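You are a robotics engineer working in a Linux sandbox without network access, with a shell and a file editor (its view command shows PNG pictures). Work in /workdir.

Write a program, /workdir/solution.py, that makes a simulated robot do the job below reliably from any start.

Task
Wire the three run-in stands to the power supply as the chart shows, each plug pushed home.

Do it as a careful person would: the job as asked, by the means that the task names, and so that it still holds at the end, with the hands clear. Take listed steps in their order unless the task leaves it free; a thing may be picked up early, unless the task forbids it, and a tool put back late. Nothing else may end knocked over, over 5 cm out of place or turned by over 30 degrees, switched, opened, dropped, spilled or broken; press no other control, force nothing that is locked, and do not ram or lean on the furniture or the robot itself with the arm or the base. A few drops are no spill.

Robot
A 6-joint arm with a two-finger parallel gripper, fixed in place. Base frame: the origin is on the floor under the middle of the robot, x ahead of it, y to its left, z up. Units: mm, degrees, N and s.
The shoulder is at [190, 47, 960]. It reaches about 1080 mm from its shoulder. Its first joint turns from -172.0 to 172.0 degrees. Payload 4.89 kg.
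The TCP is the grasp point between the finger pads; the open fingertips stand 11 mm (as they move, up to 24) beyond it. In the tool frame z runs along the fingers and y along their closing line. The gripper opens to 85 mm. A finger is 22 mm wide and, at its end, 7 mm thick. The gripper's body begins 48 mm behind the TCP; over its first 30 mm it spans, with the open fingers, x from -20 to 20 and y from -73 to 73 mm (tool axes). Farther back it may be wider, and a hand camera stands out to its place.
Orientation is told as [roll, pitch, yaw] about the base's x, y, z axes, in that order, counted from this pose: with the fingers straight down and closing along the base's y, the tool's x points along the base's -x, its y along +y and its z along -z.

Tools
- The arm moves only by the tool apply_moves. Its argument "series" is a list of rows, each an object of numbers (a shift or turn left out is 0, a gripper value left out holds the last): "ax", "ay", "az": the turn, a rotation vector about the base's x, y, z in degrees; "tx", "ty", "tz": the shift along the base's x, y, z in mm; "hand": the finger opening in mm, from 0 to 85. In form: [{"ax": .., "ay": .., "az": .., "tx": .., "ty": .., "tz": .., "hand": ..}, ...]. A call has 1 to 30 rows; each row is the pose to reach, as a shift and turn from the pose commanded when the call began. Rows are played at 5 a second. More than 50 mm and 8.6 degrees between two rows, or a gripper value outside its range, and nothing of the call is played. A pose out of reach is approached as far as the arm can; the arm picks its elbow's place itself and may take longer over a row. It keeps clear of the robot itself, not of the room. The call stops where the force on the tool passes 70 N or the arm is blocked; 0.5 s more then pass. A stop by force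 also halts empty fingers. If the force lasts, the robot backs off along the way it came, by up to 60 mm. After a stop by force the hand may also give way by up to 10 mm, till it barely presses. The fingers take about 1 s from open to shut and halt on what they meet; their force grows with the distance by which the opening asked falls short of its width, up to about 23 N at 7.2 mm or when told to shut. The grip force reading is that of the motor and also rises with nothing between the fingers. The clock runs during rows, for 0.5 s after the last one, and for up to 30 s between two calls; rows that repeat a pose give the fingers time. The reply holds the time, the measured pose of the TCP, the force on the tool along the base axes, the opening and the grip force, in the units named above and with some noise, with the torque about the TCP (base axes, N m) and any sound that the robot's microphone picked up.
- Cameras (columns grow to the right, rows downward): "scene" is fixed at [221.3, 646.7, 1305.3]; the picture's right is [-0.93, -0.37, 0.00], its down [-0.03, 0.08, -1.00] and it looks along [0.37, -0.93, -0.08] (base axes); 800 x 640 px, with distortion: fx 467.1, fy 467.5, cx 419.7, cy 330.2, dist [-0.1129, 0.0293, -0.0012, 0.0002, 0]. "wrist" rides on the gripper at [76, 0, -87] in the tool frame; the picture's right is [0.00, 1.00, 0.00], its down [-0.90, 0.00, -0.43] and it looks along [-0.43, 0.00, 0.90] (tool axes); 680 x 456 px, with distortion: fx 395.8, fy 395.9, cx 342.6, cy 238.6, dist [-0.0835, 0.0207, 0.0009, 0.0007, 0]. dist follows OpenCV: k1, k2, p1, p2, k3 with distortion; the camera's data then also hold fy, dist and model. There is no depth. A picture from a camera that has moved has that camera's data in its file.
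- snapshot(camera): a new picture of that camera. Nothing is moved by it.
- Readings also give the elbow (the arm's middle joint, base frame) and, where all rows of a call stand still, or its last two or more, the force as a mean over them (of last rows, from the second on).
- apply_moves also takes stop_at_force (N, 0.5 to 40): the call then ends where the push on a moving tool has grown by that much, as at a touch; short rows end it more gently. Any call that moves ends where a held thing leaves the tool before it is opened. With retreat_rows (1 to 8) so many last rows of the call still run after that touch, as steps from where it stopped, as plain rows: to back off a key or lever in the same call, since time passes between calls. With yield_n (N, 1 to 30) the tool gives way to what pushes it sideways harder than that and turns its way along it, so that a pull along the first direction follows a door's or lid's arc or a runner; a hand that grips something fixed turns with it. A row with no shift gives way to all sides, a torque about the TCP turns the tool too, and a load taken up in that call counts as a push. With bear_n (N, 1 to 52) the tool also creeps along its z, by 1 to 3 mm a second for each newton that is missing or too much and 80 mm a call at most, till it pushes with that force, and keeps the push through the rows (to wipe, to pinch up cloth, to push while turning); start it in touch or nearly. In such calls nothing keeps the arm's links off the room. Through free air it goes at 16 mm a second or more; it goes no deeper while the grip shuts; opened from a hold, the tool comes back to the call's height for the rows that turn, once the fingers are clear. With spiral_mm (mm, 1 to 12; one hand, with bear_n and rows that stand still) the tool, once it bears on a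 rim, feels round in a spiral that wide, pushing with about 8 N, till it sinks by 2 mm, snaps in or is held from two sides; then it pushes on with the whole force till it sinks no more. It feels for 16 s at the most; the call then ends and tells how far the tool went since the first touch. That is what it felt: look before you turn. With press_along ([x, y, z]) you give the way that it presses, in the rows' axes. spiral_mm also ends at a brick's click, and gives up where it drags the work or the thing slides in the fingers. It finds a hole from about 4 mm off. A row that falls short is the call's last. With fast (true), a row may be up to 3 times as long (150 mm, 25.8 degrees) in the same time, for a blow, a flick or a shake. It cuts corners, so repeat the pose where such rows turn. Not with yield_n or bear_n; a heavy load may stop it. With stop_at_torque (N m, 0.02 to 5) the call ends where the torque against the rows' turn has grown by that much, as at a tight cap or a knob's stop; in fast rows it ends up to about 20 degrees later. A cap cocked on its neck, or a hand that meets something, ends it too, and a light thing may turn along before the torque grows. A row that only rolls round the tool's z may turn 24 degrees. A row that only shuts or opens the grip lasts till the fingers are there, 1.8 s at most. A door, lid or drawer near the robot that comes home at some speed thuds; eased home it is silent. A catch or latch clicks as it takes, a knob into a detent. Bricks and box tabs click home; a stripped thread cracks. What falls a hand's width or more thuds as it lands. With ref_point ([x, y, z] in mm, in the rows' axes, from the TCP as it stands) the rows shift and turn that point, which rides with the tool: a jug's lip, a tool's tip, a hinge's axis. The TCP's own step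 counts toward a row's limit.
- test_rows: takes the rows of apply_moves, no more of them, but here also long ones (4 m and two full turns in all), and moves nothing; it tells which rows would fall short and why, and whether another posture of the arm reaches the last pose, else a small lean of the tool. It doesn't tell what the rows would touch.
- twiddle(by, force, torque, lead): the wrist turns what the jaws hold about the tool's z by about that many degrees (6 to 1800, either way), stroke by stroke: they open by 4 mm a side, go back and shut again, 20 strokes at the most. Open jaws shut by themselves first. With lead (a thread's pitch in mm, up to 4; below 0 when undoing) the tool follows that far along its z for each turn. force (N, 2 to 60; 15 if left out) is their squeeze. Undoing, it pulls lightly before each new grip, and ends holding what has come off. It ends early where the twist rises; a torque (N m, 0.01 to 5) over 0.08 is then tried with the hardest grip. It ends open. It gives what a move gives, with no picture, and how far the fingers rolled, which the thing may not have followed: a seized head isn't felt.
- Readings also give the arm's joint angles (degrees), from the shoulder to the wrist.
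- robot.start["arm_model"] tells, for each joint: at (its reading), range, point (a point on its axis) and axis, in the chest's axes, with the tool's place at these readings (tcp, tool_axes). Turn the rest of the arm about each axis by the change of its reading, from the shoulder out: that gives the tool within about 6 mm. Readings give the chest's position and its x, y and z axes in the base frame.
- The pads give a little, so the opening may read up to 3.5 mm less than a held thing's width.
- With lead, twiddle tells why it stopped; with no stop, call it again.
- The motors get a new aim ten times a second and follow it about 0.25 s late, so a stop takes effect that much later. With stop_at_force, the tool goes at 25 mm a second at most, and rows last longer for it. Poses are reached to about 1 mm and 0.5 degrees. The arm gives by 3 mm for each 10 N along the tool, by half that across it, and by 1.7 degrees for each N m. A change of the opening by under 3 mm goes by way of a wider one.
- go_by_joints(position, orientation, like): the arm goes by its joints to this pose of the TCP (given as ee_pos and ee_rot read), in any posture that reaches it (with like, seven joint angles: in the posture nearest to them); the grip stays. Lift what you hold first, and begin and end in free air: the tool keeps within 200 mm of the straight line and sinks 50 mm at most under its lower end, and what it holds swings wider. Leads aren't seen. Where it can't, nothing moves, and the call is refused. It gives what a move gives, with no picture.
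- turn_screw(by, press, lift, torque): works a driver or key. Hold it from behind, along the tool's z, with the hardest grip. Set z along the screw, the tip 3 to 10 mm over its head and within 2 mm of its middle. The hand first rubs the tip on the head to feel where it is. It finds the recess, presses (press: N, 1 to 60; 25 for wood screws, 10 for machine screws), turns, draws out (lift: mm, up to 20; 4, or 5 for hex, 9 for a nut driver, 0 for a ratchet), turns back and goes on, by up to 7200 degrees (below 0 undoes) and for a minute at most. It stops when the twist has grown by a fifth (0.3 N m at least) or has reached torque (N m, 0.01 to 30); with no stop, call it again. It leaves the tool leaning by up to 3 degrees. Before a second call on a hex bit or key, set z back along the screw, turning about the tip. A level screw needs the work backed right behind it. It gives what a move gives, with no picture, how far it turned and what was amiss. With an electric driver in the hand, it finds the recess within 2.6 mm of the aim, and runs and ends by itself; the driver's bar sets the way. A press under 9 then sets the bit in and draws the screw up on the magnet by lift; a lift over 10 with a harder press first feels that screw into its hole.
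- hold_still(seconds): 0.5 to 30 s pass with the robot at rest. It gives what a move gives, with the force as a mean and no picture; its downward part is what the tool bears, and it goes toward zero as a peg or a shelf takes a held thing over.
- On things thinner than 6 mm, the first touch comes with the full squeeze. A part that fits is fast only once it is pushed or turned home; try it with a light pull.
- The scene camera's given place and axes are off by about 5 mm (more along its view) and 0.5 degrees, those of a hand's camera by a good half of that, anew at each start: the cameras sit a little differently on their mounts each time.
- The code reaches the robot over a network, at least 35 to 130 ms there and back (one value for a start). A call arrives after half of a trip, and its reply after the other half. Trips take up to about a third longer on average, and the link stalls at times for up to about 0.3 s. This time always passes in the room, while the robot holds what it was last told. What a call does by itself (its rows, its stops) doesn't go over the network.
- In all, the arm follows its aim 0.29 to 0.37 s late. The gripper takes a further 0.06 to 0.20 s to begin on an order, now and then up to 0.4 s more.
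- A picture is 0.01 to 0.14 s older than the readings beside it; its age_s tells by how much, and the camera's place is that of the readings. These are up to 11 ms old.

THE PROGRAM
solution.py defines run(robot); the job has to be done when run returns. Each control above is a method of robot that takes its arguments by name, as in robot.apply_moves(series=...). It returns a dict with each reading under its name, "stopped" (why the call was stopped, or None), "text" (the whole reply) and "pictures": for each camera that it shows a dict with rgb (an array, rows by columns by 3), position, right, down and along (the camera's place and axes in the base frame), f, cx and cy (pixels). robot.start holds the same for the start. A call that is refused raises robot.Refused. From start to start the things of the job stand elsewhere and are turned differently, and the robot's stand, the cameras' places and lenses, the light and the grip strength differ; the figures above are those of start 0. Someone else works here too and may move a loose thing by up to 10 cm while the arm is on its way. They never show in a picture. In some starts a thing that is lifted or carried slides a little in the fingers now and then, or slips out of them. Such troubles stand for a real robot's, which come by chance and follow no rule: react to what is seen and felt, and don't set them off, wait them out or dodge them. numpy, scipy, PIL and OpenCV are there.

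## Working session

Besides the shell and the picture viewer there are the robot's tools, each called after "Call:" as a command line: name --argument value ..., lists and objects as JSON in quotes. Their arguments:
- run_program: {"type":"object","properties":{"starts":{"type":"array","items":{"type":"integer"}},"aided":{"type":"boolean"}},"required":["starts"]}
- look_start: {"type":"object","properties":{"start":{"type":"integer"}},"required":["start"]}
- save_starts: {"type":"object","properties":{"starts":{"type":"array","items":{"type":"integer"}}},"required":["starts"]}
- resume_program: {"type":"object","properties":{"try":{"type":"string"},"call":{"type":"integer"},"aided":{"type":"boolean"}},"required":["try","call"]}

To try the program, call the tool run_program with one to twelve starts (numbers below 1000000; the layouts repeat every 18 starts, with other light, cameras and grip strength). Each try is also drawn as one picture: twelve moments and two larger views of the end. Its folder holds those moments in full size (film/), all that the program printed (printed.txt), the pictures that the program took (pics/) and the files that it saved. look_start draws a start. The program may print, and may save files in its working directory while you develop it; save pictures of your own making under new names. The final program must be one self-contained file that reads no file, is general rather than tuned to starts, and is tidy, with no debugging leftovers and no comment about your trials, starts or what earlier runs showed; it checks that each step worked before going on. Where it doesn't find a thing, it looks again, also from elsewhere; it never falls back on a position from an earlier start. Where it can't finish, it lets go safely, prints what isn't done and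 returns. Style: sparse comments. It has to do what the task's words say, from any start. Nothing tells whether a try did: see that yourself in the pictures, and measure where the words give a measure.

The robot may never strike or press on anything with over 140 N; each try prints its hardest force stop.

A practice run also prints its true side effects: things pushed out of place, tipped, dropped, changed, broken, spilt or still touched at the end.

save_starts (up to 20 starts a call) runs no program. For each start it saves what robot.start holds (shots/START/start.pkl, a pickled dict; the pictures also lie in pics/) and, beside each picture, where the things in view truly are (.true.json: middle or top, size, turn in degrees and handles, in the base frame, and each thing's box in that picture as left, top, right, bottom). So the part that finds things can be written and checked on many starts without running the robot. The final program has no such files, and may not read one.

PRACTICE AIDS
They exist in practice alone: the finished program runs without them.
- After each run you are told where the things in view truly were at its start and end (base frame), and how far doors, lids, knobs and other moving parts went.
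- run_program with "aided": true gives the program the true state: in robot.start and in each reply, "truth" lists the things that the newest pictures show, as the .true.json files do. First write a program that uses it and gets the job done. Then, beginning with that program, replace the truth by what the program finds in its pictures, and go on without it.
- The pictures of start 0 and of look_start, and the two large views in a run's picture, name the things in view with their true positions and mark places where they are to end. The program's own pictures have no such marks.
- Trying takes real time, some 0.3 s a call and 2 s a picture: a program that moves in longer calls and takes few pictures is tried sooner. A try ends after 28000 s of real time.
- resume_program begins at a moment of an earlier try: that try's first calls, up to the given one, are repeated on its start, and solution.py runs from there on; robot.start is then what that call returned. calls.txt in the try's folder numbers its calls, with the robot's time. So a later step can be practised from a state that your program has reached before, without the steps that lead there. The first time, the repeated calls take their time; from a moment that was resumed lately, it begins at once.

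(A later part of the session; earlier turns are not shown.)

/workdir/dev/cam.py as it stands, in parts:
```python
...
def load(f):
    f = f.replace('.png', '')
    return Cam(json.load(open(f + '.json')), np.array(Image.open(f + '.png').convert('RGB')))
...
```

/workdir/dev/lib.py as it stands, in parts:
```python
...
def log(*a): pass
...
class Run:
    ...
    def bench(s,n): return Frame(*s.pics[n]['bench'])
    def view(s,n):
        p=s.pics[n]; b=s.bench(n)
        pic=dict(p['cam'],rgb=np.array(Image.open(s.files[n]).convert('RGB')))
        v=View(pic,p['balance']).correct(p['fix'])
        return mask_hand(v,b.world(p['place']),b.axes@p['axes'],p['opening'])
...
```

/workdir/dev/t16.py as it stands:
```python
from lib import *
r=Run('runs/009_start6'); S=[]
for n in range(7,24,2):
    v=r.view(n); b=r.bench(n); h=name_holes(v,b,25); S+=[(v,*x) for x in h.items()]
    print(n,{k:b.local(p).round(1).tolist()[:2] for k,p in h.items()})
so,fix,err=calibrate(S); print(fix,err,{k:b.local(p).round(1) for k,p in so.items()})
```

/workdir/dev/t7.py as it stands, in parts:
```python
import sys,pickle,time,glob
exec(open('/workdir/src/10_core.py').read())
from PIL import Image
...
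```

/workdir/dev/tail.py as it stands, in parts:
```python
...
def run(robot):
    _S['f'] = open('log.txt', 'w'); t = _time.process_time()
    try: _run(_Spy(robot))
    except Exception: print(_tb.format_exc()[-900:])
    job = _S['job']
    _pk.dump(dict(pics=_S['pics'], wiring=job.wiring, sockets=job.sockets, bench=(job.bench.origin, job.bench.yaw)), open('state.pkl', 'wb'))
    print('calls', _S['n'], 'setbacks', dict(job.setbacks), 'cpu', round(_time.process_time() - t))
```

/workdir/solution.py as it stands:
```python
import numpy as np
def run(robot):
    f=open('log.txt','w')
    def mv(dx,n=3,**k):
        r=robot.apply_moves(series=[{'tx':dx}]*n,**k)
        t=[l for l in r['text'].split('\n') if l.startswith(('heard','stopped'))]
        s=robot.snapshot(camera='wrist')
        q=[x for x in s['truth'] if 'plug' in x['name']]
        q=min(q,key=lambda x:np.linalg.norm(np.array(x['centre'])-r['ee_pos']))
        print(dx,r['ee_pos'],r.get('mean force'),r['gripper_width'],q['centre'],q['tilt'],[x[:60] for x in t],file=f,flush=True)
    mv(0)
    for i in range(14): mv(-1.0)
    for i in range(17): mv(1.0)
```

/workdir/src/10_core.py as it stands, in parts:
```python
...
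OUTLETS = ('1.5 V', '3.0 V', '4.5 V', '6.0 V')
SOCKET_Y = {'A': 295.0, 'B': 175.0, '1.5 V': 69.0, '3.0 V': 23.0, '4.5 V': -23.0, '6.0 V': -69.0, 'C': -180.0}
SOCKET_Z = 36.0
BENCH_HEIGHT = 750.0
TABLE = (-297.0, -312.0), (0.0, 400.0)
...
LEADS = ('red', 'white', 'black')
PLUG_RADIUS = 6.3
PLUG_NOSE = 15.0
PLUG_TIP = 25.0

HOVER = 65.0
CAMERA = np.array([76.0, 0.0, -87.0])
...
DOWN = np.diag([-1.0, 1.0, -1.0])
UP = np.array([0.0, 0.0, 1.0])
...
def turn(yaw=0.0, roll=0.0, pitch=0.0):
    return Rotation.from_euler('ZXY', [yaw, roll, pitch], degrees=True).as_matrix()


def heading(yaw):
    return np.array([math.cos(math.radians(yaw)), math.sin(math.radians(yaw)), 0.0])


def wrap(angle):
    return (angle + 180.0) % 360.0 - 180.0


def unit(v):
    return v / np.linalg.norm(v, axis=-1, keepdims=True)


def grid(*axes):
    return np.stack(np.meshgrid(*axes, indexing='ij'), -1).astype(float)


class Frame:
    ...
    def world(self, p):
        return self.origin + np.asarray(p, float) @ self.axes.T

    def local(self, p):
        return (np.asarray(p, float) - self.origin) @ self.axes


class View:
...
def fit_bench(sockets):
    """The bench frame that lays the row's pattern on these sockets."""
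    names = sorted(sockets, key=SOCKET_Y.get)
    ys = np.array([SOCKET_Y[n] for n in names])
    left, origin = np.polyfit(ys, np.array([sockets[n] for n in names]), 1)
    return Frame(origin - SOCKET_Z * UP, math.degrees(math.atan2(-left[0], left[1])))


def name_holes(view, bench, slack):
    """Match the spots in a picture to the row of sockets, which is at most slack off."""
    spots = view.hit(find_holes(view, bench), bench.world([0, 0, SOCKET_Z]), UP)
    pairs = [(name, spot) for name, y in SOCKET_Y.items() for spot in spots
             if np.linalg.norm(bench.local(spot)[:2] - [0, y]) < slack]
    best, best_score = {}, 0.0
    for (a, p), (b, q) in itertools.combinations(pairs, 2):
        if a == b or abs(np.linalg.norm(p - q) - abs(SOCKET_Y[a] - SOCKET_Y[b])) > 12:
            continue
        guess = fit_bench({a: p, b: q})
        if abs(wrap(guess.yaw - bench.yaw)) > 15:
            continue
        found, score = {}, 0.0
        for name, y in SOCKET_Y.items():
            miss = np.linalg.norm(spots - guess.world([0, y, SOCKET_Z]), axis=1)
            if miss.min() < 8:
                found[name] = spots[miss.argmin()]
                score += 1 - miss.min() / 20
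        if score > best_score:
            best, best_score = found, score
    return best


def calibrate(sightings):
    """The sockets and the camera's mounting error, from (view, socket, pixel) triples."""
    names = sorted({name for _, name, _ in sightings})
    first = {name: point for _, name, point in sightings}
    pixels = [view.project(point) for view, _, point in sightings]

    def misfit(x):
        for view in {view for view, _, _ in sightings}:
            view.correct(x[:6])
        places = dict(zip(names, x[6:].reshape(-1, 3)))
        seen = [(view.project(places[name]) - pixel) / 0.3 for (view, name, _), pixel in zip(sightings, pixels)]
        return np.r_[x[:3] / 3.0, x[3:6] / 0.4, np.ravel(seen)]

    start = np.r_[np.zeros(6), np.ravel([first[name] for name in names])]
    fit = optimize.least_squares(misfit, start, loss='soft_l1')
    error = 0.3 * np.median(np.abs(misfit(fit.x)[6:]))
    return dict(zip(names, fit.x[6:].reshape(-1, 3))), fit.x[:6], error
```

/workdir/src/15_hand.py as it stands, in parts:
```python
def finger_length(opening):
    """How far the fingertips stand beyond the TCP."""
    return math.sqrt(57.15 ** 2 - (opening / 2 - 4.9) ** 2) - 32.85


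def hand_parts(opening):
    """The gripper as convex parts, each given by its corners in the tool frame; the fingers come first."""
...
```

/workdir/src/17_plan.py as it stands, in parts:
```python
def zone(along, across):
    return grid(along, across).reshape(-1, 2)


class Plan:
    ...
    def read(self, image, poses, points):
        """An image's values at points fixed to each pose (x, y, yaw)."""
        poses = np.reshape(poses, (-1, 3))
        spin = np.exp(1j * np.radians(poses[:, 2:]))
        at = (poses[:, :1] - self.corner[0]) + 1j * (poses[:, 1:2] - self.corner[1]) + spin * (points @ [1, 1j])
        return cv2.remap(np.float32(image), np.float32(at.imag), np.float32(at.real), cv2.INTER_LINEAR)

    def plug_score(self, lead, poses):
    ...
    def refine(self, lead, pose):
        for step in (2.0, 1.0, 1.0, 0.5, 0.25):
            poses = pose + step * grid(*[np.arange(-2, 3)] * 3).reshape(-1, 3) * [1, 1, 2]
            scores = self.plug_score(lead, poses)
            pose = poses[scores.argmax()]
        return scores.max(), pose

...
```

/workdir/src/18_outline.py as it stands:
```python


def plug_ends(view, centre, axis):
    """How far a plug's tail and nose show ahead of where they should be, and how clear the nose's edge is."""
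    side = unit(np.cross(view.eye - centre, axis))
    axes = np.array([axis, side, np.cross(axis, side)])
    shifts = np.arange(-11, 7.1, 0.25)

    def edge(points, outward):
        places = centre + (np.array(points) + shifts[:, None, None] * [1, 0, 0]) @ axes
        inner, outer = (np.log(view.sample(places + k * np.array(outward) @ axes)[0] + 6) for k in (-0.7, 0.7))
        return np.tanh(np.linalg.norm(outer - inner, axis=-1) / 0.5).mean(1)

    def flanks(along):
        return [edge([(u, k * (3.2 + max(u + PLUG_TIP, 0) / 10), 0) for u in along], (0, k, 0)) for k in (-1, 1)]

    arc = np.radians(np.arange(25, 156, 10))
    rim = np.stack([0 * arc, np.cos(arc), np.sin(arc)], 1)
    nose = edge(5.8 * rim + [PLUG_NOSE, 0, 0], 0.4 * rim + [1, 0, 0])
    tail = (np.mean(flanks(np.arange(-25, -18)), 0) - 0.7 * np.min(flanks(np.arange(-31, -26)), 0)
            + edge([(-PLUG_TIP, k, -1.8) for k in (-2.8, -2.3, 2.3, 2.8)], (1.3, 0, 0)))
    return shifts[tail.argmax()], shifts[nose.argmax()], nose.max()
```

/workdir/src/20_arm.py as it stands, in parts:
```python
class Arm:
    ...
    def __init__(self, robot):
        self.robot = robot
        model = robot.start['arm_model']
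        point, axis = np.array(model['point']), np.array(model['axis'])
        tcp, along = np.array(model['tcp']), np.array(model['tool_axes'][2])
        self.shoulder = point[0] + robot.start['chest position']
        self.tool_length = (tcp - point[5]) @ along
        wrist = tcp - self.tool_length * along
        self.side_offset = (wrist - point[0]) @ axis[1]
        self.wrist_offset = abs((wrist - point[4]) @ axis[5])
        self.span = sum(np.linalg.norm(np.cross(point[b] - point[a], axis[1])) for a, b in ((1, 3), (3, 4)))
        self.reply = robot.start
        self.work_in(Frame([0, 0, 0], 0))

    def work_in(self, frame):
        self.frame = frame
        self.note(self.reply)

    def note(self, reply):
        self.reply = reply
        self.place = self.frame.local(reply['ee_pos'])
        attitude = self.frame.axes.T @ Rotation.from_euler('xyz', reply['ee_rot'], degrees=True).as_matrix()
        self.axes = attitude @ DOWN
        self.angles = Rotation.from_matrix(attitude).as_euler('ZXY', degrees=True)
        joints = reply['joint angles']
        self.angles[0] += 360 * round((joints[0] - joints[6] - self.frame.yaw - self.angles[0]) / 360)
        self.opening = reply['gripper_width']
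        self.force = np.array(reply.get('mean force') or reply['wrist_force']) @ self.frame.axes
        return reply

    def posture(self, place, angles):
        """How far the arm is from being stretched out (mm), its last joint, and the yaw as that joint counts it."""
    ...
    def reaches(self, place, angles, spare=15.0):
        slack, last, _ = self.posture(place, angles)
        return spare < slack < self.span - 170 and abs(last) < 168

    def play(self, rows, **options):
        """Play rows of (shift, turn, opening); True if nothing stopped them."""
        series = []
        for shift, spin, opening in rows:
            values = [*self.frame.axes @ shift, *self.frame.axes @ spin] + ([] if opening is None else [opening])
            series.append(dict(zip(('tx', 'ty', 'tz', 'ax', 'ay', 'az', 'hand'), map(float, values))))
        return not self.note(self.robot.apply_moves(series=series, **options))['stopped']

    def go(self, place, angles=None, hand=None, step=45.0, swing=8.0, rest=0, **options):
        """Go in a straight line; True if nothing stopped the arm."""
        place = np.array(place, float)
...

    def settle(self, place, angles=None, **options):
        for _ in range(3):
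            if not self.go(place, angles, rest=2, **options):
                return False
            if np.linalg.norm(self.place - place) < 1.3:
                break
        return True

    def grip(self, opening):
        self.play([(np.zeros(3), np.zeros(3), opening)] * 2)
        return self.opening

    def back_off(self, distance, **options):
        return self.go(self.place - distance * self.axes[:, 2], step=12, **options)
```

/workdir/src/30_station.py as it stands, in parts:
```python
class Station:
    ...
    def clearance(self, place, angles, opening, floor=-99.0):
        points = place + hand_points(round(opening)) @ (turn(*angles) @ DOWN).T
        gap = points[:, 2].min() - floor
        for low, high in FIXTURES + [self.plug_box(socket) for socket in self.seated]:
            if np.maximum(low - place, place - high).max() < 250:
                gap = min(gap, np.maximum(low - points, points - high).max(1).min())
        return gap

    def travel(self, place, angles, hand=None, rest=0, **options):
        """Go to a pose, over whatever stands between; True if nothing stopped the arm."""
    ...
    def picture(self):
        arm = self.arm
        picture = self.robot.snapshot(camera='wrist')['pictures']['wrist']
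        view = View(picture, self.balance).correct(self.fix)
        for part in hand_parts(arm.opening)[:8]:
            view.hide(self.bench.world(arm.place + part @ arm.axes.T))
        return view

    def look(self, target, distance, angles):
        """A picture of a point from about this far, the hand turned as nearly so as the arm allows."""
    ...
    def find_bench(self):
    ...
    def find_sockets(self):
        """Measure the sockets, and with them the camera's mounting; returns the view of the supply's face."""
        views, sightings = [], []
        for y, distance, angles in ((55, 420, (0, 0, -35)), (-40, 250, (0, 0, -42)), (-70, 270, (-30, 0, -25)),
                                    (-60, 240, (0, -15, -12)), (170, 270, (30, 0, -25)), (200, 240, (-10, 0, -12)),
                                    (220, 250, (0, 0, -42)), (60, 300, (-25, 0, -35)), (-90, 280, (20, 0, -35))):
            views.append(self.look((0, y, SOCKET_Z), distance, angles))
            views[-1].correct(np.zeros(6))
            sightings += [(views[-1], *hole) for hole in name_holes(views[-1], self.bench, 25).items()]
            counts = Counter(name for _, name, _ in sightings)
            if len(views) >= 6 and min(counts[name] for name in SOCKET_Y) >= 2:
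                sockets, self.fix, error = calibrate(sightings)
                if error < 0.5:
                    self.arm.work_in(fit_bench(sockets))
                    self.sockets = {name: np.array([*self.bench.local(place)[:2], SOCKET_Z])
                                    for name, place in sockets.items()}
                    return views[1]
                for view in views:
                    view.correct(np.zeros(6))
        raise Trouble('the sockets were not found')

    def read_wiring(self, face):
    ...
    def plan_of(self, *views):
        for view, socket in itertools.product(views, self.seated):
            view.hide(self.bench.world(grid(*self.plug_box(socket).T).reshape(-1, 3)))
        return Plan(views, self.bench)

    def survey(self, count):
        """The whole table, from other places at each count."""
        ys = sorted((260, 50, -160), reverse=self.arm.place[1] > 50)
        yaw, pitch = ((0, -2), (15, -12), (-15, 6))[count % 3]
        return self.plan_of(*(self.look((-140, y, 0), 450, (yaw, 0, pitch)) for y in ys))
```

```bash
cd /workdir && python - <<'EOF'
s=open('src/10_core.py').read()
a=s.index("        if a == b or abs(np.linalg"); b=s.index("            if miss.min() < 8:")
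s=s[:a]+'''        if a == b:
            continue
        left = (q - p) / (SOCKET_Y[b] - SOCKET_Y[a])
        if abs(np.linalg.norm(left) - 1) > 0.09 or unit(left) @ bench.axes[:, 1] < 0.96:
            continue
        found, score = {}, 0.0
        for name, y in SOCKET_Y.items():
            miss = np.linalg.norm(spots - p - left * (y - SOCKET_Y[a]), axis=1)
'''+s[b:]
s=s.replace("            if miss.min() < 8:","            if miss.min() < 6:")
s=s.replace('''        return np.r_[x[:3] / 3.0, x[3:6] / 0.4, np.ravel(seen)]
''','''        bench = fit_bench(places)
        row = [(bench.local(places[name]) - [0, SOCKET_Y[name], SOCKET_Z]) / 0.7 for name in names]
        return np.r_[x[:3] / 3.0, x[3:6] / 0.4, np.ravel(row), np.ravel(seen)]
''').replace("misfit(fit.x)[6:]","misfit(fit.x)[-2 * len(sightings):]")
s=s.replace("'A': 295.0, 'B': 175.0,","'A': 295.0, 'B': 175.0,").replace("SOCKET_Z = 36.0","SOCKET_Z = 36.5")
s=s.replace("(view, socket, pixel)","(view, socket, point)")
open('src/10_core.py','w').write(s)

s=open('src/18_outline.py').read()
s=s.replace("def plug_ends(view, centre, axis):","def plug_ends(view, centre, axis, ahead):").replace("np.arange(-11, 7.1, 0.25)","np.arange(-11, ahead, 0.25)")
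open('src/18_outline.py','w').write(s)

s=open('src/20_arm.py').read()
s=s.replace("        self.force = np.array(reply.get('mean force') or reply['wrist_force']) @ self.frame.axes\n","")
s=s.replace("        self.reply = robot.start\n","        self.reply, self.snaps = robot.start, 0\n")
s=s.replace("        return not self.note(self.robot.apply_moves(series=series, **options))['stopped']\n","""        self.note(self.robot.apply_moves(series=series, **options))
        self.snaps += 'snap' in self.reply['text']
        return not self.reply['stopped']
""").replace("        self.opening = reply['gripper_width']\n        return reply\n","        self.opening = reply['gripper_width']\n")
s=s.replace('''    def grip(self, opening):
        self.play([(np.zeros(3), np.zeros(3), opening)] * 2)
        return self.opening
''','''    def stay(self, count, hand=None, **options):
        return self.play([(np.zeros(3), np.zeros(3), hand)] * count, **options)

    def grip(self, opening):
        self.stay(2, opening)
        return self.opening
''')
open('src/20_arm.py','w').write(s)

s=open('src/17_plan.py').read()
s+='''
    def cable_spots(self, lead):
        """Poses along a lead's cable where the fingers would get nothing else."""
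        own = self.marks[lead]
        places = self.spots[(own > 0.6) & (self.spots.sum(-1) % 3 == 0)][:1300]
        poses = np.array([(*place, yaw) for place in places for yaw in range(-180, 180, 15)]).reshape(-1, 3)
        if len(poses):
            poses = poses[self.read(own, poses, zone(np.arange(-10, 11, 2.5), [0])).min(1) > 0.45]
        if len(poses):
            poses = poses[self.crowding(poses, 20, 5.5) < 3]
        return poses

    def crowding(self, poses, opening, inner):
        """How much lies where the fingers would land and close."""
        across = np.arange(inner, opening / 2 + 8, 1.5)
        return (self.read(self.clutter, poses, zone(np.arange(-12, 13, 2), np.r_[across, -across])) > 0.6).sum(1)
'''
open('src/17_plan.py','w').write(s)

s=open('src/30_station.py').read()
s=s.replace("if len(views) >= 6 and min(counts[name] for name in SOCKET_Y) >= 2:","if len(views) >= 6 and len(counts) == len(SOCKET_Y) and len(sightings) >= 22:")
s=s.replace("            counts = Counter(name for _, name, _ in sightings)\n","").replace("len(counts) == len(SOCKET_Y) and len(sightings) >= 22:","len(sightings) >= 22 and {name for _, name, _ in sightings} == set(SOCKET_Y):")
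open('src/30_station.py','w').write(s)
EOF
cat > src/40_job.py <<'EOF'


Grasp = namedtuple('Grasp', 'place angles opening gap plain')


def grasp_kinds():
    """Ways to take a lying plug, the best first. Only a plain one is fit for plugging in."""
    kinds = []
    for slide, twist, roll, pitch, opening, gap in itertools.product(
            (-3, -7, 1, -12, 7, 13), (0, -12, 12, 180), (0, -8, 8, -16, 16, -22, 22, -28, 28),
            (-6, -12, -18, 0, 12), (25, 19), (0, 4.8)):
        if abs(twist) == 12 and opening < 25:
            continue
        plain = -7 <= slide <= 1 and twist != 180 and abs(roll) <= 8 and pitch < 0 and not gap
        cost = (abs(slide + 3) / 3 + min(abs(twist), 30) / 5 + abs(roll) / 4 + abs(pitch + 6 * plain) / 6
                + (opening < 25) + gap + 100 * (not plain))
        kinds.append((cost, plain, slide, twist, roll, pitch, opening, gap))
    return [kind[1:] for kind in sorted(kinds)]


def tool_axes(angles):
    return turn(*angles) @ DOWN


def over_table(pinch, angles, opening, gap):
    """Where the TCP is when the fingers straddle a point with their lowest corner this far over the table."""
    axes = tool_axes(angles)
    lowest = min((part @ axes[2]).min() for part in hand_parts(opening)[:2])
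    return pinch - axes[:, 2] * (gap - lowest - pinch[2]) / -axes[2, 2]


def hover(place, angles):
    return place - HOVER * tool_axes(angles)[:, 2]


class Job(Station):
    def __init__(self, robot):
        super().__init__(robot)
        self.kinds = grasp_kinds()
        self.setbacks, self.misses = Counter(), Counter()
        self.last_place, self.flush, self.entries = {}, {}, {}
        self.levels = []
        self.plan = None
        self.hold, self.flip = None, 0

    # Planning

    def fits(self, place, angles, opening):
        way = place, (place + hover(place, angles)) / 2, hover(place, angles)
        return (all(self.arm.reaches(p, angles) for p in way[::2])
                and all(self.clearance(p, angles, opening) > 2.5 for p in way))

    def entry_angles(self, socket, pitch):
        """How to turn the hand so that a plug held at this pitch can be brought to a socket."""
        key = socket, pitch, frozenset(self.seated)
        if key not in self.entries:
            self.entries[key] = None
            for roll in sorted(range(-36, 37, 6), key=abs):
                angles = np.array([0.0, roll, pitch])
                home = self.sockets[socket] - [PLUG_NOSE + 2, 0, 0] - 20 * tool_axes(angles)[:, 2]
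                if self.fits(home, angles, 22) and self.arm.reaches(home + [-55, 0, 25], angles):
                    self.entries[key] = angles
                    break
        return self.entries[key]

    def choose_grasp(self, plan, socket, pose, plain_only=False):
        lead = self.wiring[socket]
        top = zone(np.arange(-20, 14, 2), [-3, 0, 3])
        covered = (plan.read(plan.clutter, pose, top) - plan.read(plan.marks[lead], pose, top) > 0.7).sum() > 4

        @functools.lru_cache(maxsize=None)
        def free(slide, twist, opening):
            spot = [*pose[:2] + slide * heading(pose[2])[:2], pose[2] + twist]
            return plan.crowding(spot, opening, PLUG_RADIUS + (4.5 if abs(twist) == 12 else 2.5))[0] < 3

        for plain, slide, twist, roll, pitch, opening, gap in self.kinds:
            if plain_only and not plain:
                break
            if not (gap and not covered or free(slide, twist, opening)):
                continue
            angles = np.array([pose[2] + twist, roll, pitch], float)
            pinch = np.r_[pose[:2], PLUG_RADIUS] + slide * heading(pose[2])
            place = over_table(pinch, angles, opening, gap)
            if np.linalg.norm(pinch - place) > finger_length(opening) + 1.8:
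                continue
            if plain and (covered or self.entry_angles(socket, pitch) is None
                          or abs(self.arm.posture(place, angles)[2]) > 175):
                continue
            if self.fits(place, angles, opening):
                return Grasp(place, angles, opening, gap, plain)
        return None

    def free_spot(self, socket, pose):
        """The nearest other place to lay a plug, where a plain grasp will do."""
        plan, yaw = self.plan, wrap(pose[2])
        spots = grid(np.arange(-250, -85, 15), np.arange(-270, 365, 15), yaw * np.array([1, 0.75, 0.5])).reshape(-1, 3)
        shift = spots[:, :2] - pose[:2]
        length = np.linalg.norm(shift, axis=1)
        around = plan.read(plan.clutter, spots, zone(np.arange(-24, 33, 2), np.arange(-30, 31, 2)))
        cost = (length + 200 * (length < 40) + 0.7 * np.maximum(-shift @ heading(yaw)[:2], 0)
                + 0.5 * np.abs(spots[:, 2] - yaw) + 20 * (around > 0.6).sum(1))
        for end in self.seated:
            if self.wiring[end] == self.wiring[socket]:
                cost += 10 * np.maximum(np.linalg.norm(spots[:, :2] - self.sockets[end][:2], axis=1) - LEAD_REACH, 0)
        ranked = spots[np.argsort(cost)]
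        return next((spot for spot in ranked[:120] if self.choose_grasp(plan, socket, spot, True)), ranked[0])

    def loose_plugs(self):
        """The open sockets, from the middle outward and right ends first, each with its plug's pose or None."""
        found = []
        for lead in LEADS:
            ends = sorted((socket for socket in self.wiring if self.wiring[socket] == lead), key=SOCKET_Y.get)
            open_ends = [socket for socket in ends if socket not in self.seated]
            poses = [pose for score, pose in self.plan.plugs(lead)[:len(open_ends)] if score > 0.42]
            poses.sort(key=lambda pose: pose[1])
            if len(poses) < len(open_ends):
                poses = [None] + poses if poses and poses[0][1] > 50 else poses + [None, None]
            for socket, pose in zip(open_ends, poses):
                left = socket == ends[1]
                found.append(((left, SOCKET_Y[socket] * (1 if left else -1)), socket, pose))
                if pose is not None:
                    self.last_place[socket] = pose[:2]
                self.last_place.setdefault(socket, np.array([-150.0, TABLE[left][1]]))
        return [plug[1:] for plug in sorted(found, key=lambda plug: plug[0])]

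    def next_step(self):
        """The socket to work for now, and its plug's pose if that can be taken."""
        plugs = self.loose_plugs()
        by_boxes = {socket: pose[1] for socket, pose in plugs if pose is not None and pose[0] > -75}
        steps = []
        for rank, (socket, pose) in enumerate(plugs):
            stuck = pose is None or self.misses[socket] % 3 == 2
            grasp = None if stuck else self.choose_grasp(self.plan, socket, pose)
            cost = rank + 2 * self.setbacks[socket] + 3 * self.misses[socket] - 14 * (socket in by_boxes)
            if grasp is None:
                cost += 20 if pose is None else 10
            elif not grasp.plain:
                cost += 6
            elif any(abs(y - SOCKET_Y[socket]) < 75 for other, y in by_boxes.items() if other != socket):
                cost += 20
            log(' option', socket, None if pose is None else pose.round(), grasp and grasp.plain, cost)
            steps.append((cost, rank, socket, pose if grasp else None))
        return min(steps)[2:]

    # Handling

    def holding(self):
        return self.hold is not None and 2 * PLUG_RADIUS - 3.5 < self.arm.opening < 2 * PLUG_RADIUS + 1.2

    def plug_place(self):
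        return self.arm.place + self.arm.axes @ self.hold

    def close_on(self, plug):
        self.arm.grip(0)
        self.hold = (plug - self.arm.place) @ self.arm.axes * [1, 0, 1]
        log('grip', self.arm.opening, self.hold.round(1))
        return self.holding()

    def let_go(self):
        self.hold = None
        if self.arm.opening < 18:
            self.arm.grip(22)
        self.arm.back_off(HOVER, stop_at_force=10)

    def descend(self, grasp):
        """Lower the open fingers, to a light touch if they are to reach the table; False if they meet a thing."""
        arm, along = self.arm, tool_axes(grasp.angles)[:, 2]
        if not (arm.settle(hover(grasp.place, grasp.angles), grasp.angles, 4, hand=grasp.opening)
                and arm.settle(grasp.place - 16 * along, grasp.angles, step=15, stop_at_force=6)):
            return False
        if grasp.gap:
            return arm.settle(grasp.place, grasp.angles, step=3, stop_at_force=3)
        if arm.go(grasp.place - 6 * along, grasp.angles, step=3, rest=1, stop_at_force=3):
            arm.go(grasp.place + 5 * along, grasp.angles, step=1.5, stop_at_force=2.5)
        rise = arm.place[2] - grasp.place[2]
        log('touch', round(rise, 1))
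        if abs(rise) > (2.5 if self.levels else 3.5):
            return False
        self.levels.append(self.bench.origin[2] + rise)
        arm.work_in(Frame([*self.bench.origin[:2], np.median(self.levels)], self.bench.yaw))
        return True

    def take(self, socket, pose):
        """Look at a plug from two sides and take it; returns the grasp, or None."""
        lead = self.wiring[socket]
        first = self.look([*pose[:2], 0], 270, (0.7 * wrap(pose[2]), 0, -12))
        plan = self.plan_of(first)
        near = [p for score, p in plan.plugs(lead) if score > 0.45 and np.linalg.norm(p[:2] - pose[:2]) < 25]
        pose = near[0] if near else pose
        grasp = self.choose_grasp(plan if near else self.plan, socket, pose)
        for _ in range(3):
            if not (grasp and self.travel(hover(grasp.place, grasp.angles), grasp.angles, grasp.opening, rest=3)):
                return None
            second = self.picture()
            last = self.plan_of(second)
            score, seen = last.refine(lead, pose)
            rival = max(last.plug_score(other, seen)[0] for other in LEADS if other != lead)
            log('hover', pose.round(1), seen.round(1), round(score, 2), round(rival, 2))
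            if score < max(0.4, rival) or np.linalg.norm(seen[:2] - pose[:2]) > 6:
                return None
            plan = self.plan_of(first, second) if near else last
            pose = plan.refine(lead, seen)[1]
            before, grasp = grasp, self.choose_grasp(plan, socket, pose)
            if grasp and np.abs(wrap(grasp.angles - before.angles)).max() < 10:
                break
        else:
            return None
        self.flip = 180 * (abs(wrap(grasp.angles[0] - pose[2])) > 90)
        if self.descend(grasp) and self.close_on(np.r_[pose[:2], PLUG_RADIUS]):
            return grasp
        self.let_go()
        return None

    def lay_down(self, socket):
        """Put the plug in the hand on a free part of the table."""
        arm = self.arm
        spot = self.free_spot(socket, np.r_[self.plug_place()[:2], arm.angles[0] + self.flip])
        log('lay', spot)
        for roll in (0, arm.angles[1]):
            angles = np.array([spot[2] + self.flip, roll, arm.angles[2]])
            place = np.r_[spot[:2], PLUG_RADIUS] - tool_axes(angles) @ self.hold
            if arm.reaches(place, angles):
                break
        high = np.r_[place[:2], max(arm.place[2], place[2] + 20)]
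        if self.clearance(arm.place, arm.angles, 13) > 30 or arm.go((arm.place + high) / 2, stop_at_force=5):
            arm.go(high, angles, stop_at_force=5)
        if self.holding() and arm.go([*arm.place[:2], place[2] + 8], stop_at_force=4):
            arm.go([*arm.place[:2], place[2] - 2], step=2, stop_at_force=2.5)
        self.last_place[socket] = self.plug_place()[:2]
        self.let_go()

    def tug(self, socket):
        """Free a plug that can't be taken, or bring it into sight, by drawing on its cable."""
        arm, plug = self.arm, self.last_place[socket]
        spots = self.plan.cable_spots(self.wiring[socket])
        away = spots[:, :2] - plug
        cost = np.abs(np.linalg.norm(away, axis=1) - 80 - 25 * (self.misses[socket] // 3))
        for spot in spots[np.argsort(cost + np.abs(wrap(spots[:, 2])) / 20)]:
            grasps = [Grasp(over_table(np.r_[spot[:2], 2], angles, 20, 0), angles, 20, 0, False)
                      for angles in (np.array([spot[2], 0, pitch]) for pitch in (0, -12, -24))]
            grasp = next((grasp for grasp in grasps if self.fits(*grasp[:3])), None)
            if grasp:
                break
        else:
            return
        goal = spot[:2] + 70 * unit(unit(spot[:2] - plug) + unit(np.array([-190, 50]) - plug) * [2, 0.5])
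        goal = np.clip(goal, np.add(TABLE[0], 50), np.add(TABLE[1], [-80, -50]))
        log('tug', plug, spot, goal)
        if not self.travel(hover(grasp.place, grasp.angles), grasp.angles, grasp.opening):
            return
        if self.descend(grasp) and 1 < arm.grip(0) < 6 and arm.back_off(12, stop_at_force=4):
            arm.go([*arm.place[:2] + goal - spot[:2], arm.place[2]], stop_at_force=4)
        self.let_go()

    # Plugging

    def push_home(self, reach):
        """Feel into the socket and push the plug to its stop; True if the stop is firm."""
        arm = self.arm
        arm.stay(3, bear_n=15, spiral_mm=reach, press_along=self.bench.axes[:, 0].tolist())
        log('pushed', self.plug_place().round(1), arm.snaps)
        return self.holding() and not arm.go(arm.place + [8, 0, 0], step=1, stop_at_force=12) and self.holding()

    def sits_well(self):
        """Whether the plug still lies in the fingers as it was taken."""
        tail, nose, _ = plug_ends(self.picture(), self.bench.world(self.plug_place()), self.bench.axes[:, 0], 7)
        log('ends', tail, nose)
        return abs(nose) < 4.5 and -2.5 < tail - nose < 6

    def plug_in(self, socket, pitch):
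        """Carry the plug to its socket and push it in; True if it snapped and came to a stop."""
        arm, angles = self.arm, self.entry_angles(socket, pitch)

        def at(x, z=0):
            return self.sockets[socket] + [x, 0, z] - tool_axes(angles) @ self.hold

        if not (self.travel(at(-70, 25), angles, stop_at_force=5) and self.holding()
                and arm.settle(at(-PLUG_TIP - 8), angles, stop_at_force=5) and self.holding()):
            return False
        if not self.sits_well() and self.setbacks[socket] % 3 < 2:
            return False
        snaps = arm.snaps
        for reach in (4, 7):
            arm.go(at(-PLUG_NOSE), angles, step=2, stop_at_force=3)
            log('met', self.plug_place().round(1))
            if self.holding() and self.push_home(reach) and arm.snaps > snaps:
                return True
            if not (self.holding() and arm.settle(at(-PLUG_TIP - 8), angles, step=3, stop_at_force=18)):
                break
        return False

    def confirm(self, socket, pushed=False):
        """See whether a plug is home in a socket. One that stands out is pushed again, one that hangs is taken out."""
        arm = self.arm
        self.seated.discard(socket)
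        angles = next(a for a in (self.entry_angles(socket, pitch) for pitch in (-6, -12, -18)) if a is not None)
        home = self.sockets[socket] - [PLUG_NOSE, 0, 0]
        place = home - [3, 0, 0] - 12 * tool_axes(angles)[:, 2]
        for last in (False, False, True):
            self.travel(hover(place, angles), angles, 22, rest=3)
            _, nose, clear = plug_ends(self.picture(), self.bench.world(home), self.bench.axes[:, 0], 3)
            gap = -nose if clear > 0.55 else None
            log('seat', socket, nose, round(clear, 2), self.flush.get(socket))
            if pushed and gap is not None and gap < 3.5:
                self.flush[socket] = gap
            if gap is None and not pushed and socket not in self.flush:
                break
            if (gap is not None and gap < self.flush.get(socket, -9) + 1.3) or (last and gap is None):
                self.seated.add(socket)
                return True
            out = np.array([gap or 0, 0, 0])
            if last or not arm.settle(place - out, angles, step=10, stop_at_force=4):
                break
            self.flip = 0
            pushed = self.close_on(home - out) and out[0] < 7 and self.push_home(2)
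            if self.holding() and not pushed:
                arm.go(arm.place - [25, 0, 0], step=3, stop_at_force=18)
                self.lay_down(socket)
                break
            self.let_go()
            if not pushed:
                break
        self.flush.pop(socket, None)
        return False

    def connect(self, socket, pose):
        arm = self.arm
        grasp = self.take(socket, pose)
        if grasp is None:
            self.misses[socket] += 1
            return
        log('grasp', socket, pose.round(), grasp.angles.round(), grasp.opening, grasp.gap, grasp.plain)
        lifted = arm.back_off(55 if grasp.plain else 20, stop_at_force=5) and self.holding()
        pushed = lifted and grasp.plain and self.plug_in(socket, grasp.angles[2])
        self.last_place[socket] = self.plug_place()[:2]
        at_socket = np.linalg.norm(self.plug_place() - self.sockets[socket]) < PLUG_TIP + 10
        self.setbacks[socket] += 1
        if self.holding() and not pushed:
            self.lay_down(socket)
            return
        self.let_go()
        if at_socket:
            self.confirm(socket, pushed)

    def wire(self):
        for _ in range(48):
            if len(self.seated) == len(self.wiring):
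                if all([self.confirm(socket) for socket in sorted(self.wiring, key=SOCKET_Y.get, reverse=True)]):
                    return
            self.plan = self.survey(sum(self.misses.values()))
            socket, pose = self.next_step()
            if pose is not None:
                self.connect(socket, pose)
                continue
            self.misses[socket] += 1
            if self.misses[socket] > 1:
                self.tug(socket)

    def stand_clear(self):
        """Let go of what the hand may hold, low over the table, and lift the arm away."""
        arm = self.arm
        if self.holding() and self.plug_place()[0] < -PLUG_TIP:
            arm.go(arm.place - (self.plug_place()[2] - PLUG_RADIUS) * UP, step=4, stop_at_force=3)
        if self.sockets:
            self.let_go()
            self.travel(np.array([-170.0, 50, 300]), np.zeros(3), 85)


def run(robot):
    job = Job(robot)
    try:
        job.find_bench()
        job.read_wiring(job.find_sockets())
        job.wire()
    except (Trouble, robot.Refused) as trouble:
        print('Stopped:', trouble)
    job.stand_clear()
    missing = [f'{job.wiring[s]} lead in {s}' for s in job.wiring if s not in job.seated]
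    print('Not done: ' + (', '.join(missing) or 'the wiring') if missing or not job.wiring else 'All plugs are home.')
EOF
python - <<'EOF'
s=open('/workdir/src/10_core.py').read()
s=s.replace("PLUG_TIP = 25.0\n","PLUG_TIP = 25.0\nLEAD_REACH = 400.0\n")
open('/workdir/src/10_core.py','w').write(s)
s=open('/workdir/src/20_arm.py').read()
s=s.replace("def settle(self, place, angles=None, **options):","def settle(self, place, angles, within=1.3, **options):").replace("place) < 1.3:","place) < within:")
s=s.replace('''        for _ in range(3):
            if not self.go(place, angles, rest=2, **options):''','''        """Go to a pose and correct what is left over."""
        for _ in range(3):
            if not self.go(place, angles, rest=2, **options):''')
open('/workdir/src/20_arm.py','w').write(s)
s=open('/workdir/dev/tail.py').read()
s=s.replace("dict(job.setbacks), 'cpu'","{k: v - 1 for k, v in job.setbacks.items() if v > 1}, 'misses', dict(job.misses), 'cpu'")
open('/workdir/dev/tail.py','w').write(s)
EOF
PYTHONPATH=$PYTHONPATH:dev python dev/t16.py | tail -4
cat > dev/t20.py <<'EOF'
from lib import *
out=[]
for d in sys.argv[1:]:
    r=Run(d); ns=list(r.pics)
    for k,n in enumerate(ns):
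        p=r.pics[n]
        if p['hold'] is None or not r.pics[ns[k+1]]['seated']-p['seated']: continue
        m=ns[k+1]; b=r.bench(m); q=r.pics[m]
        for so,c in q['sockets'].items():
            if so not in q['seated'] and abs(c[1]-q['place'][1])<125:
                out.append(plug_ends(r.view(m),b.world(c+[-15,0,.5]),b.axes[:,0],3)[2])
print(np.sort(out))
EOF
PYTHONPATH=$PYTHONPATH:dev python dev/t20.py runs/008_start0 runs/009_start{4,7,9,13,14}; python -c "
import json,glob
for f in glob.glob('/workdir/shots/9/pics/*.true.json'): print([(t['name'],t['centre']) for t in json.load(open(f))['things'] if 'chart' in t['name']])"
```

```text
19 {'A': [-3.4, 291.2], 'B': [-3.9, 176.9], '1.5 V': [-4.1, 76.6], '3.0 V': [-4.2, 33.2]}
21 {'B': [-1.3, 174.3], '1.5 V': [-1.6, 72.3], '3.0 V': [-1.6, 28.0], '4.5 V': [-1.7, -16.1], '6.0 V': [-1.7, -60.3], 'C': [-1.9, -166.4]}
23 {'B': [1.9, 162.2], '1.5 V': [1.7, 59.8], '3.0 V': [1.8, 15.5], '4.5 V': [1.8, -28.8], '6.0 V': [1.8, -73.0], 'C': [1.9, -179.8]}
[ 1.44  2.04 -2.3   0.16 -0.32  0.23] 0.09660143451803549 {'1.5 V': array([ 7.6, 71.6, 33.5]), '3.0 V': array([ 8.1, 25.6, 33.5]), '4.5 V': array([  8.6, -20.4,  33.3]), '6.0 V': array([  8.9, -66.4,  33.4]), 'A': array([  5.4, 297.5,  34. ]), 'B': array([  6.7, 177.6,  33.7]), 'C': array([   9.9, -177.5,   33.2])}
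[0.46 0.56 0.58 0.58 0.6  0.61 0.61 0.61 0.61 0.61 0.61 0.61 0.61 0.62 0.62 0.62 0.62 0.62 0.62 0.62 0.62 0.62 0.62 0.62 0.62 0.62 0.62 0.63 0.63 0.63 0.63 0.63 0.63 0.63 0.63 0.63 0.63 0.64 0.64
 0.66 0.66 0.66 0.66 0.67 0.67 0.68 0.69]
[]
[]
```

```bash
cd /workdir && ls -la . src dev runs && wc -l src/*.py && cat dev/build.sh dev/tail.py
```

```text
.:
total 40
drwxr-xr-x  9 agent agent 4096 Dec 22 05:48 .
drwxr-xr-x 22 root  root  4096 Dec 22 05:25 ..
drwxr-xr-x  2 agent agent 4096 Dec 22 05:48 data
drwxr-xr-x  2 agent agent 4096 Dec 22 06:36 dev
drwxr-xr-x  2 agent agent 4096 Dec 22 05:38 pics
drwxr-xr-x 26 agent agent 4096 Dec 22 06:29 runs
drwxr-xr-x 20 agent agent 4096 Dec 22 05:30 shots
-rw-r--r--  1 agent agent  603 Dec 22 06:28 solution.py
drwxr-xr-x  2 agent agent 4096 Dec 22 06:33 src
drwxr-xr-x  3 agent agent 4096 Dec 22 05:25 start0

dev:
total 116
drwxr-xr-x 2 agent agent 4096 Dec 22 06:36 .
drwxr-xr-x 9 agent agent 4096 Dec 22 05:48 ..
-rw-r--r-- 1 agent agent 1524 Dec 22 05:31 base.py
-rw-r--r-- 1 agent agent  114 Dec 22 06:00 build.sh
-rw-r--r-- 1 agent agent 2356 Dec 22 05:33 cam.py
-rw-r--r-- 1 agent agent 2626 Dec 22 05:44 collect.py
-rw-r--r-- 1 agent agent 1917 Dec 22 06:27 lib.py
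-rw-r--r-- 1 agent agent  313 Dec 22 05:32 mont.py
-rw-r--r-- 1 agent agent  878 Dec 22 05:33 t1.py
-rw-r--r-- 1 agent agent  555 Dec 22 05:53 t10.py
-rw-r--r-- 1 agent agent  930 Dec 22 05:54 t11.py
-rw-r--r-- 1 agent agent 1571 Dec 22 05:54 t12.py
-rw-r--r-- 1 agent agent 1063 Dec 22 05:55 t13.py
-rw-r--r-- 1 agent agent 1014 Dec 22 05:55 t14.py
-rw-r--r-- 1 agent agent  638 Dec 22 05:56 t15.py
-rw-r--r-- 1 agent agent  314 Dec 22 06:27 t16.py
-rw-r--r-- 1 agent agent  421 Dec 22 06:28 t17.py
-rw-r--r-- 1 agent agent  676 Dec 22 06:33 t18.py
-rw-r--r-- 1 agent agent  843 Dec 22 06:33 t19.py
-rw-r--r-- 1 agent agent 1271 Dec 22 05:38 t2.py
-rw-r--r-- 1 agent agent  477 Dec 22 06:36 t20.py
-rw-r--r-- 1 agent agent 1073 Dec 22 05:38 t3.py
-rw-r--r-- 1 agent agent  667 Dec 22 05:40 t4.py
-rw-r--r-- 1 agent agent  836 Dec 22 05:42 t5.py
-rw-r--r-- 1 agent agent  440 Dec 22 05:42 t6.py
-rw-r--r-- 1 agent agent  663 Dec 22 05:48 t7.py
-rw-r--r-- 1 agent agent  900 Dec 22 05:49 t8.py
-rw-r--r-- 1 agent agent 1165 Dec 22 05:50 t9.py
-rw-r--r-- 1 agent agent 3049 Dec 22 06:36 tail.py

runs:
total 104
drwxr-xr-x 26 agent agent 4096 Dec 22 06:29 .
drwxr-xr-x  9 agent agent 4096 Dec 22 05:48 ..
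drwxr-xr-x  4 agent agent 4096 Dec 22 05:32 002_start0
drwxr-xr-x  4 agent agent 4096 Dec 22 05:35 003_start0
drwxr-xr-x  4 agent agent 4096 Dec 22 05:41 004_start0
drwxr-xr-x  4 agent agent 4096 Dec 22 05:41 004_start16
drwxr-xr-x  4 agent agent 4096 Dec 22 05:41 004_start4
drwxr-xr-x  4 agent agent 4096 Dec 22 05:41 004_start6
drwxr-xr-x  4 agent agent 4096 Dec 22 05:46 006_start4
drwxr-xr-x  4 agent agent 4096 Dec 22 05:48 007_start0
drwxr-xr-x  4 agent agent 4096 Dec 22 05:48 007_start1
drwxr-xr-x  4 agent agent 4096 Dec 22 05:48 007_start11
drwxr-xr-x  4 agent agent 4096 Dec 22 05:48 007_start13
drwxr-xr-x  4 agent agent 4096 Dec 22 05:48 007_start14
drwxr-xr-x  4 agent agent 4096 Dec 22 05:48 007_start16
drwxr-xr-x  4 agent agent 4096 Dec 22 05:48 007_start6
drwxr-xr-x  4 agent agent 4096 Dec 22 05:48 007_start7
drwxr-xr-x  4 agent agent 4096 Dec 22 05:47 007_start9
drwxr-xr-x  4 agent agent 4096 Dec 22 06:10 008_start0
drwxr-xr-x  4 agent agent 4096 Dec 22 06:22 009_start13
drwxr-xr-x  4 agent agent 4096 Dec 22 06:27 009_start14
drwxr-xr-x  4 agent agent 4096 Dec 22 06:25 009_start4
drwxr-xr-x  4 agent agent 4096 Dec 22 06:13 009_start6
drwxr-xr-x  4 agent agent 4096 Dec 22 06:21 009_start7
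drwxr-xr-x  4 agent agent 4096 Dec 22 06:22 009_start9
drwxr-xr-x  4 agent agent 4096 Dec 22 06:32 010_start7

src:
total 76
drwxr-xr-x 2 agent agent  4096 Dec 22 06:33 .
drwxr-xr-x 9 agent agent  4096 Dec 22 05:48 ..
-rw-r--r-- 1 agent agent 10218 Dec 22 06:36 10_core.py
-rw-r--r-- 1 agent agent  2663 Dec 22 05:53 12_chart.py
-rw-r--r-- 1 agent agent  1976 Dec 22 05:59 15_hand.py
-rw-r--r-- 1 agent agent  5080 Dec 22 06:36 17_plan.py
-rw-r--r-- 1 agent agent  1181 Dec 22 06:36 18_outline.py
-rw-r--r-- 1 agent agent  4817 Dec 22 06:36 20_arm.py
-rw-r--r-- 1 agent agent  7489 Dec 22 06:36 30_station.py
-rw-r--r-- 1 agent agent 18562 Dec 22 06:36 40_job.py
  239 src/10_core.py
   53 src/12_chart.py
   37 src/15_hand.py
   99 src/17_plan.py
   22 src/18_outline.py
   97 src/20_arm.py
  138 src/30_station.py
  379 src/40_job.py
 1064 total
cd /workdir; cat src/*.py dev/tail.py > solution.py; python -c "import ast;ast.parse(open('solution.py').read())"


import pickle as _pk, time as _time, traceback as _tb
np.set_printoptions(suppress=True, linewidth=200, precision=2)
_S = {'n': 0, 'f': None, 'job': None, 'pics': []}
def log(*a):
    if _S['f']: print('##', *a, file=_S['f'], flush=True)
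class _Spy:
    def __init__(self, robot): self._r = robot; self.start = robot.start; self.Refused = robot.Refused
    def __getattr__(self, name):
        f = getattr(self._r, name)
        def call(**k):
            r = f(**k); _S['n'] += 1; job = _S['job']
            o = {a: b for a, b in k.items() if a not in ('series', 'press_along')}
            s = '%d %.1f %s%s %s' % (_S['n'], r.get('time', 0), name[:5], len(k.get('series', '')) or '', ' '.join('%s=%s' % (a[:6], b) for a, b in o.items()))
            if name != 'snapshot':
                b = job.bench
                t = [l for l in r['text'].split('\n') if l.split(':')[0] not in ('time', 'ee_pos', 'ee_rot', 'wrist_force', 'mean force', 'torque', 'gripper_width', 'grip_force', 'joint angles', 'elbow', 'chest position', 'chest axes') and not l.startswith('joints allow')]
                ang = Rotation.from_matrix(b.axes.T @ Rotation.from_euler('xyz', r['ee_rot'], degrees=True).as_matrix()).as_euler('ZXY', degrees=True)
                s += ' p%s a%s F%s w%.1f %s' % (b.local(r['ee_pos']).round(1), ang.round(1), (np.array(r.get('mean force') or r['wrist_force']) @ b.axes).round(1), r['gripper_width'], ' | '.join(x.replace('the force on the tool changed by as much as was asked', 'TOUCH').split('; the commanded')[0][:140] for x in t))
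            else:
                tr = [(t['name'].split()[0], job.bench.local(t['centre']), t.get('yaw'), t.get('tilt')) for t in r.get('truth') or [] if 'plug' in t['name']]
                _S['pics'].append(dict(n=_S['n'], place=job.arm.place, axes=job.arm.axes, opening=job.arm.opening, bench=(job.bench.origin, job.bench.yaw), fix=job.fix, balance=job.balance, seated=set(job.seated), hold=job.hold, sockets=job.sockets, truth=tr, cam={a: b for a, b in r['pictures'][k['camera']].items() if a != 'rgb'}))
                if job.hold is not None and tr:
                    q = min(tr, key=lambda t: np.linalg.norm(t[1] - job.arm.place))
                    s += ' true hold %s (believed %s) tilt %s' % (((q[1] - job.arm.place) @ job.arm.axes).round(1), job.hold.round(1), q[3])
            print(s, file=_S['f'], flush=True)
            return r
        return call
_run, _init = run, Station.__init__
def _init2(self, robot):
    _init(self, robot); _S['job'] = self; self.hold = None
Station.__init__ = _init2
def run(robot):
    _S['f'] = open('log.txt', 'w'); t = _time.process_time()
    try: _run(_Spy(robot))
    except Exception: print(_tb.format_exc()[-900:])
    job = _S['job']
    _pk.dump(dict(pics=_S['pics'], wiring=job.wiring, sockets=job.sockets, bench=(job.bench.origin, job.bench.yaw)), open('state.pkl', 'wb'))
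    print('calls', _S['n'], 'setbacks', {k: v - 1 for k, v in job.setbacks.items() if v > 1}, 'misses', dict(job.misses), 'cpu', round(_time.process_time() - t))
```

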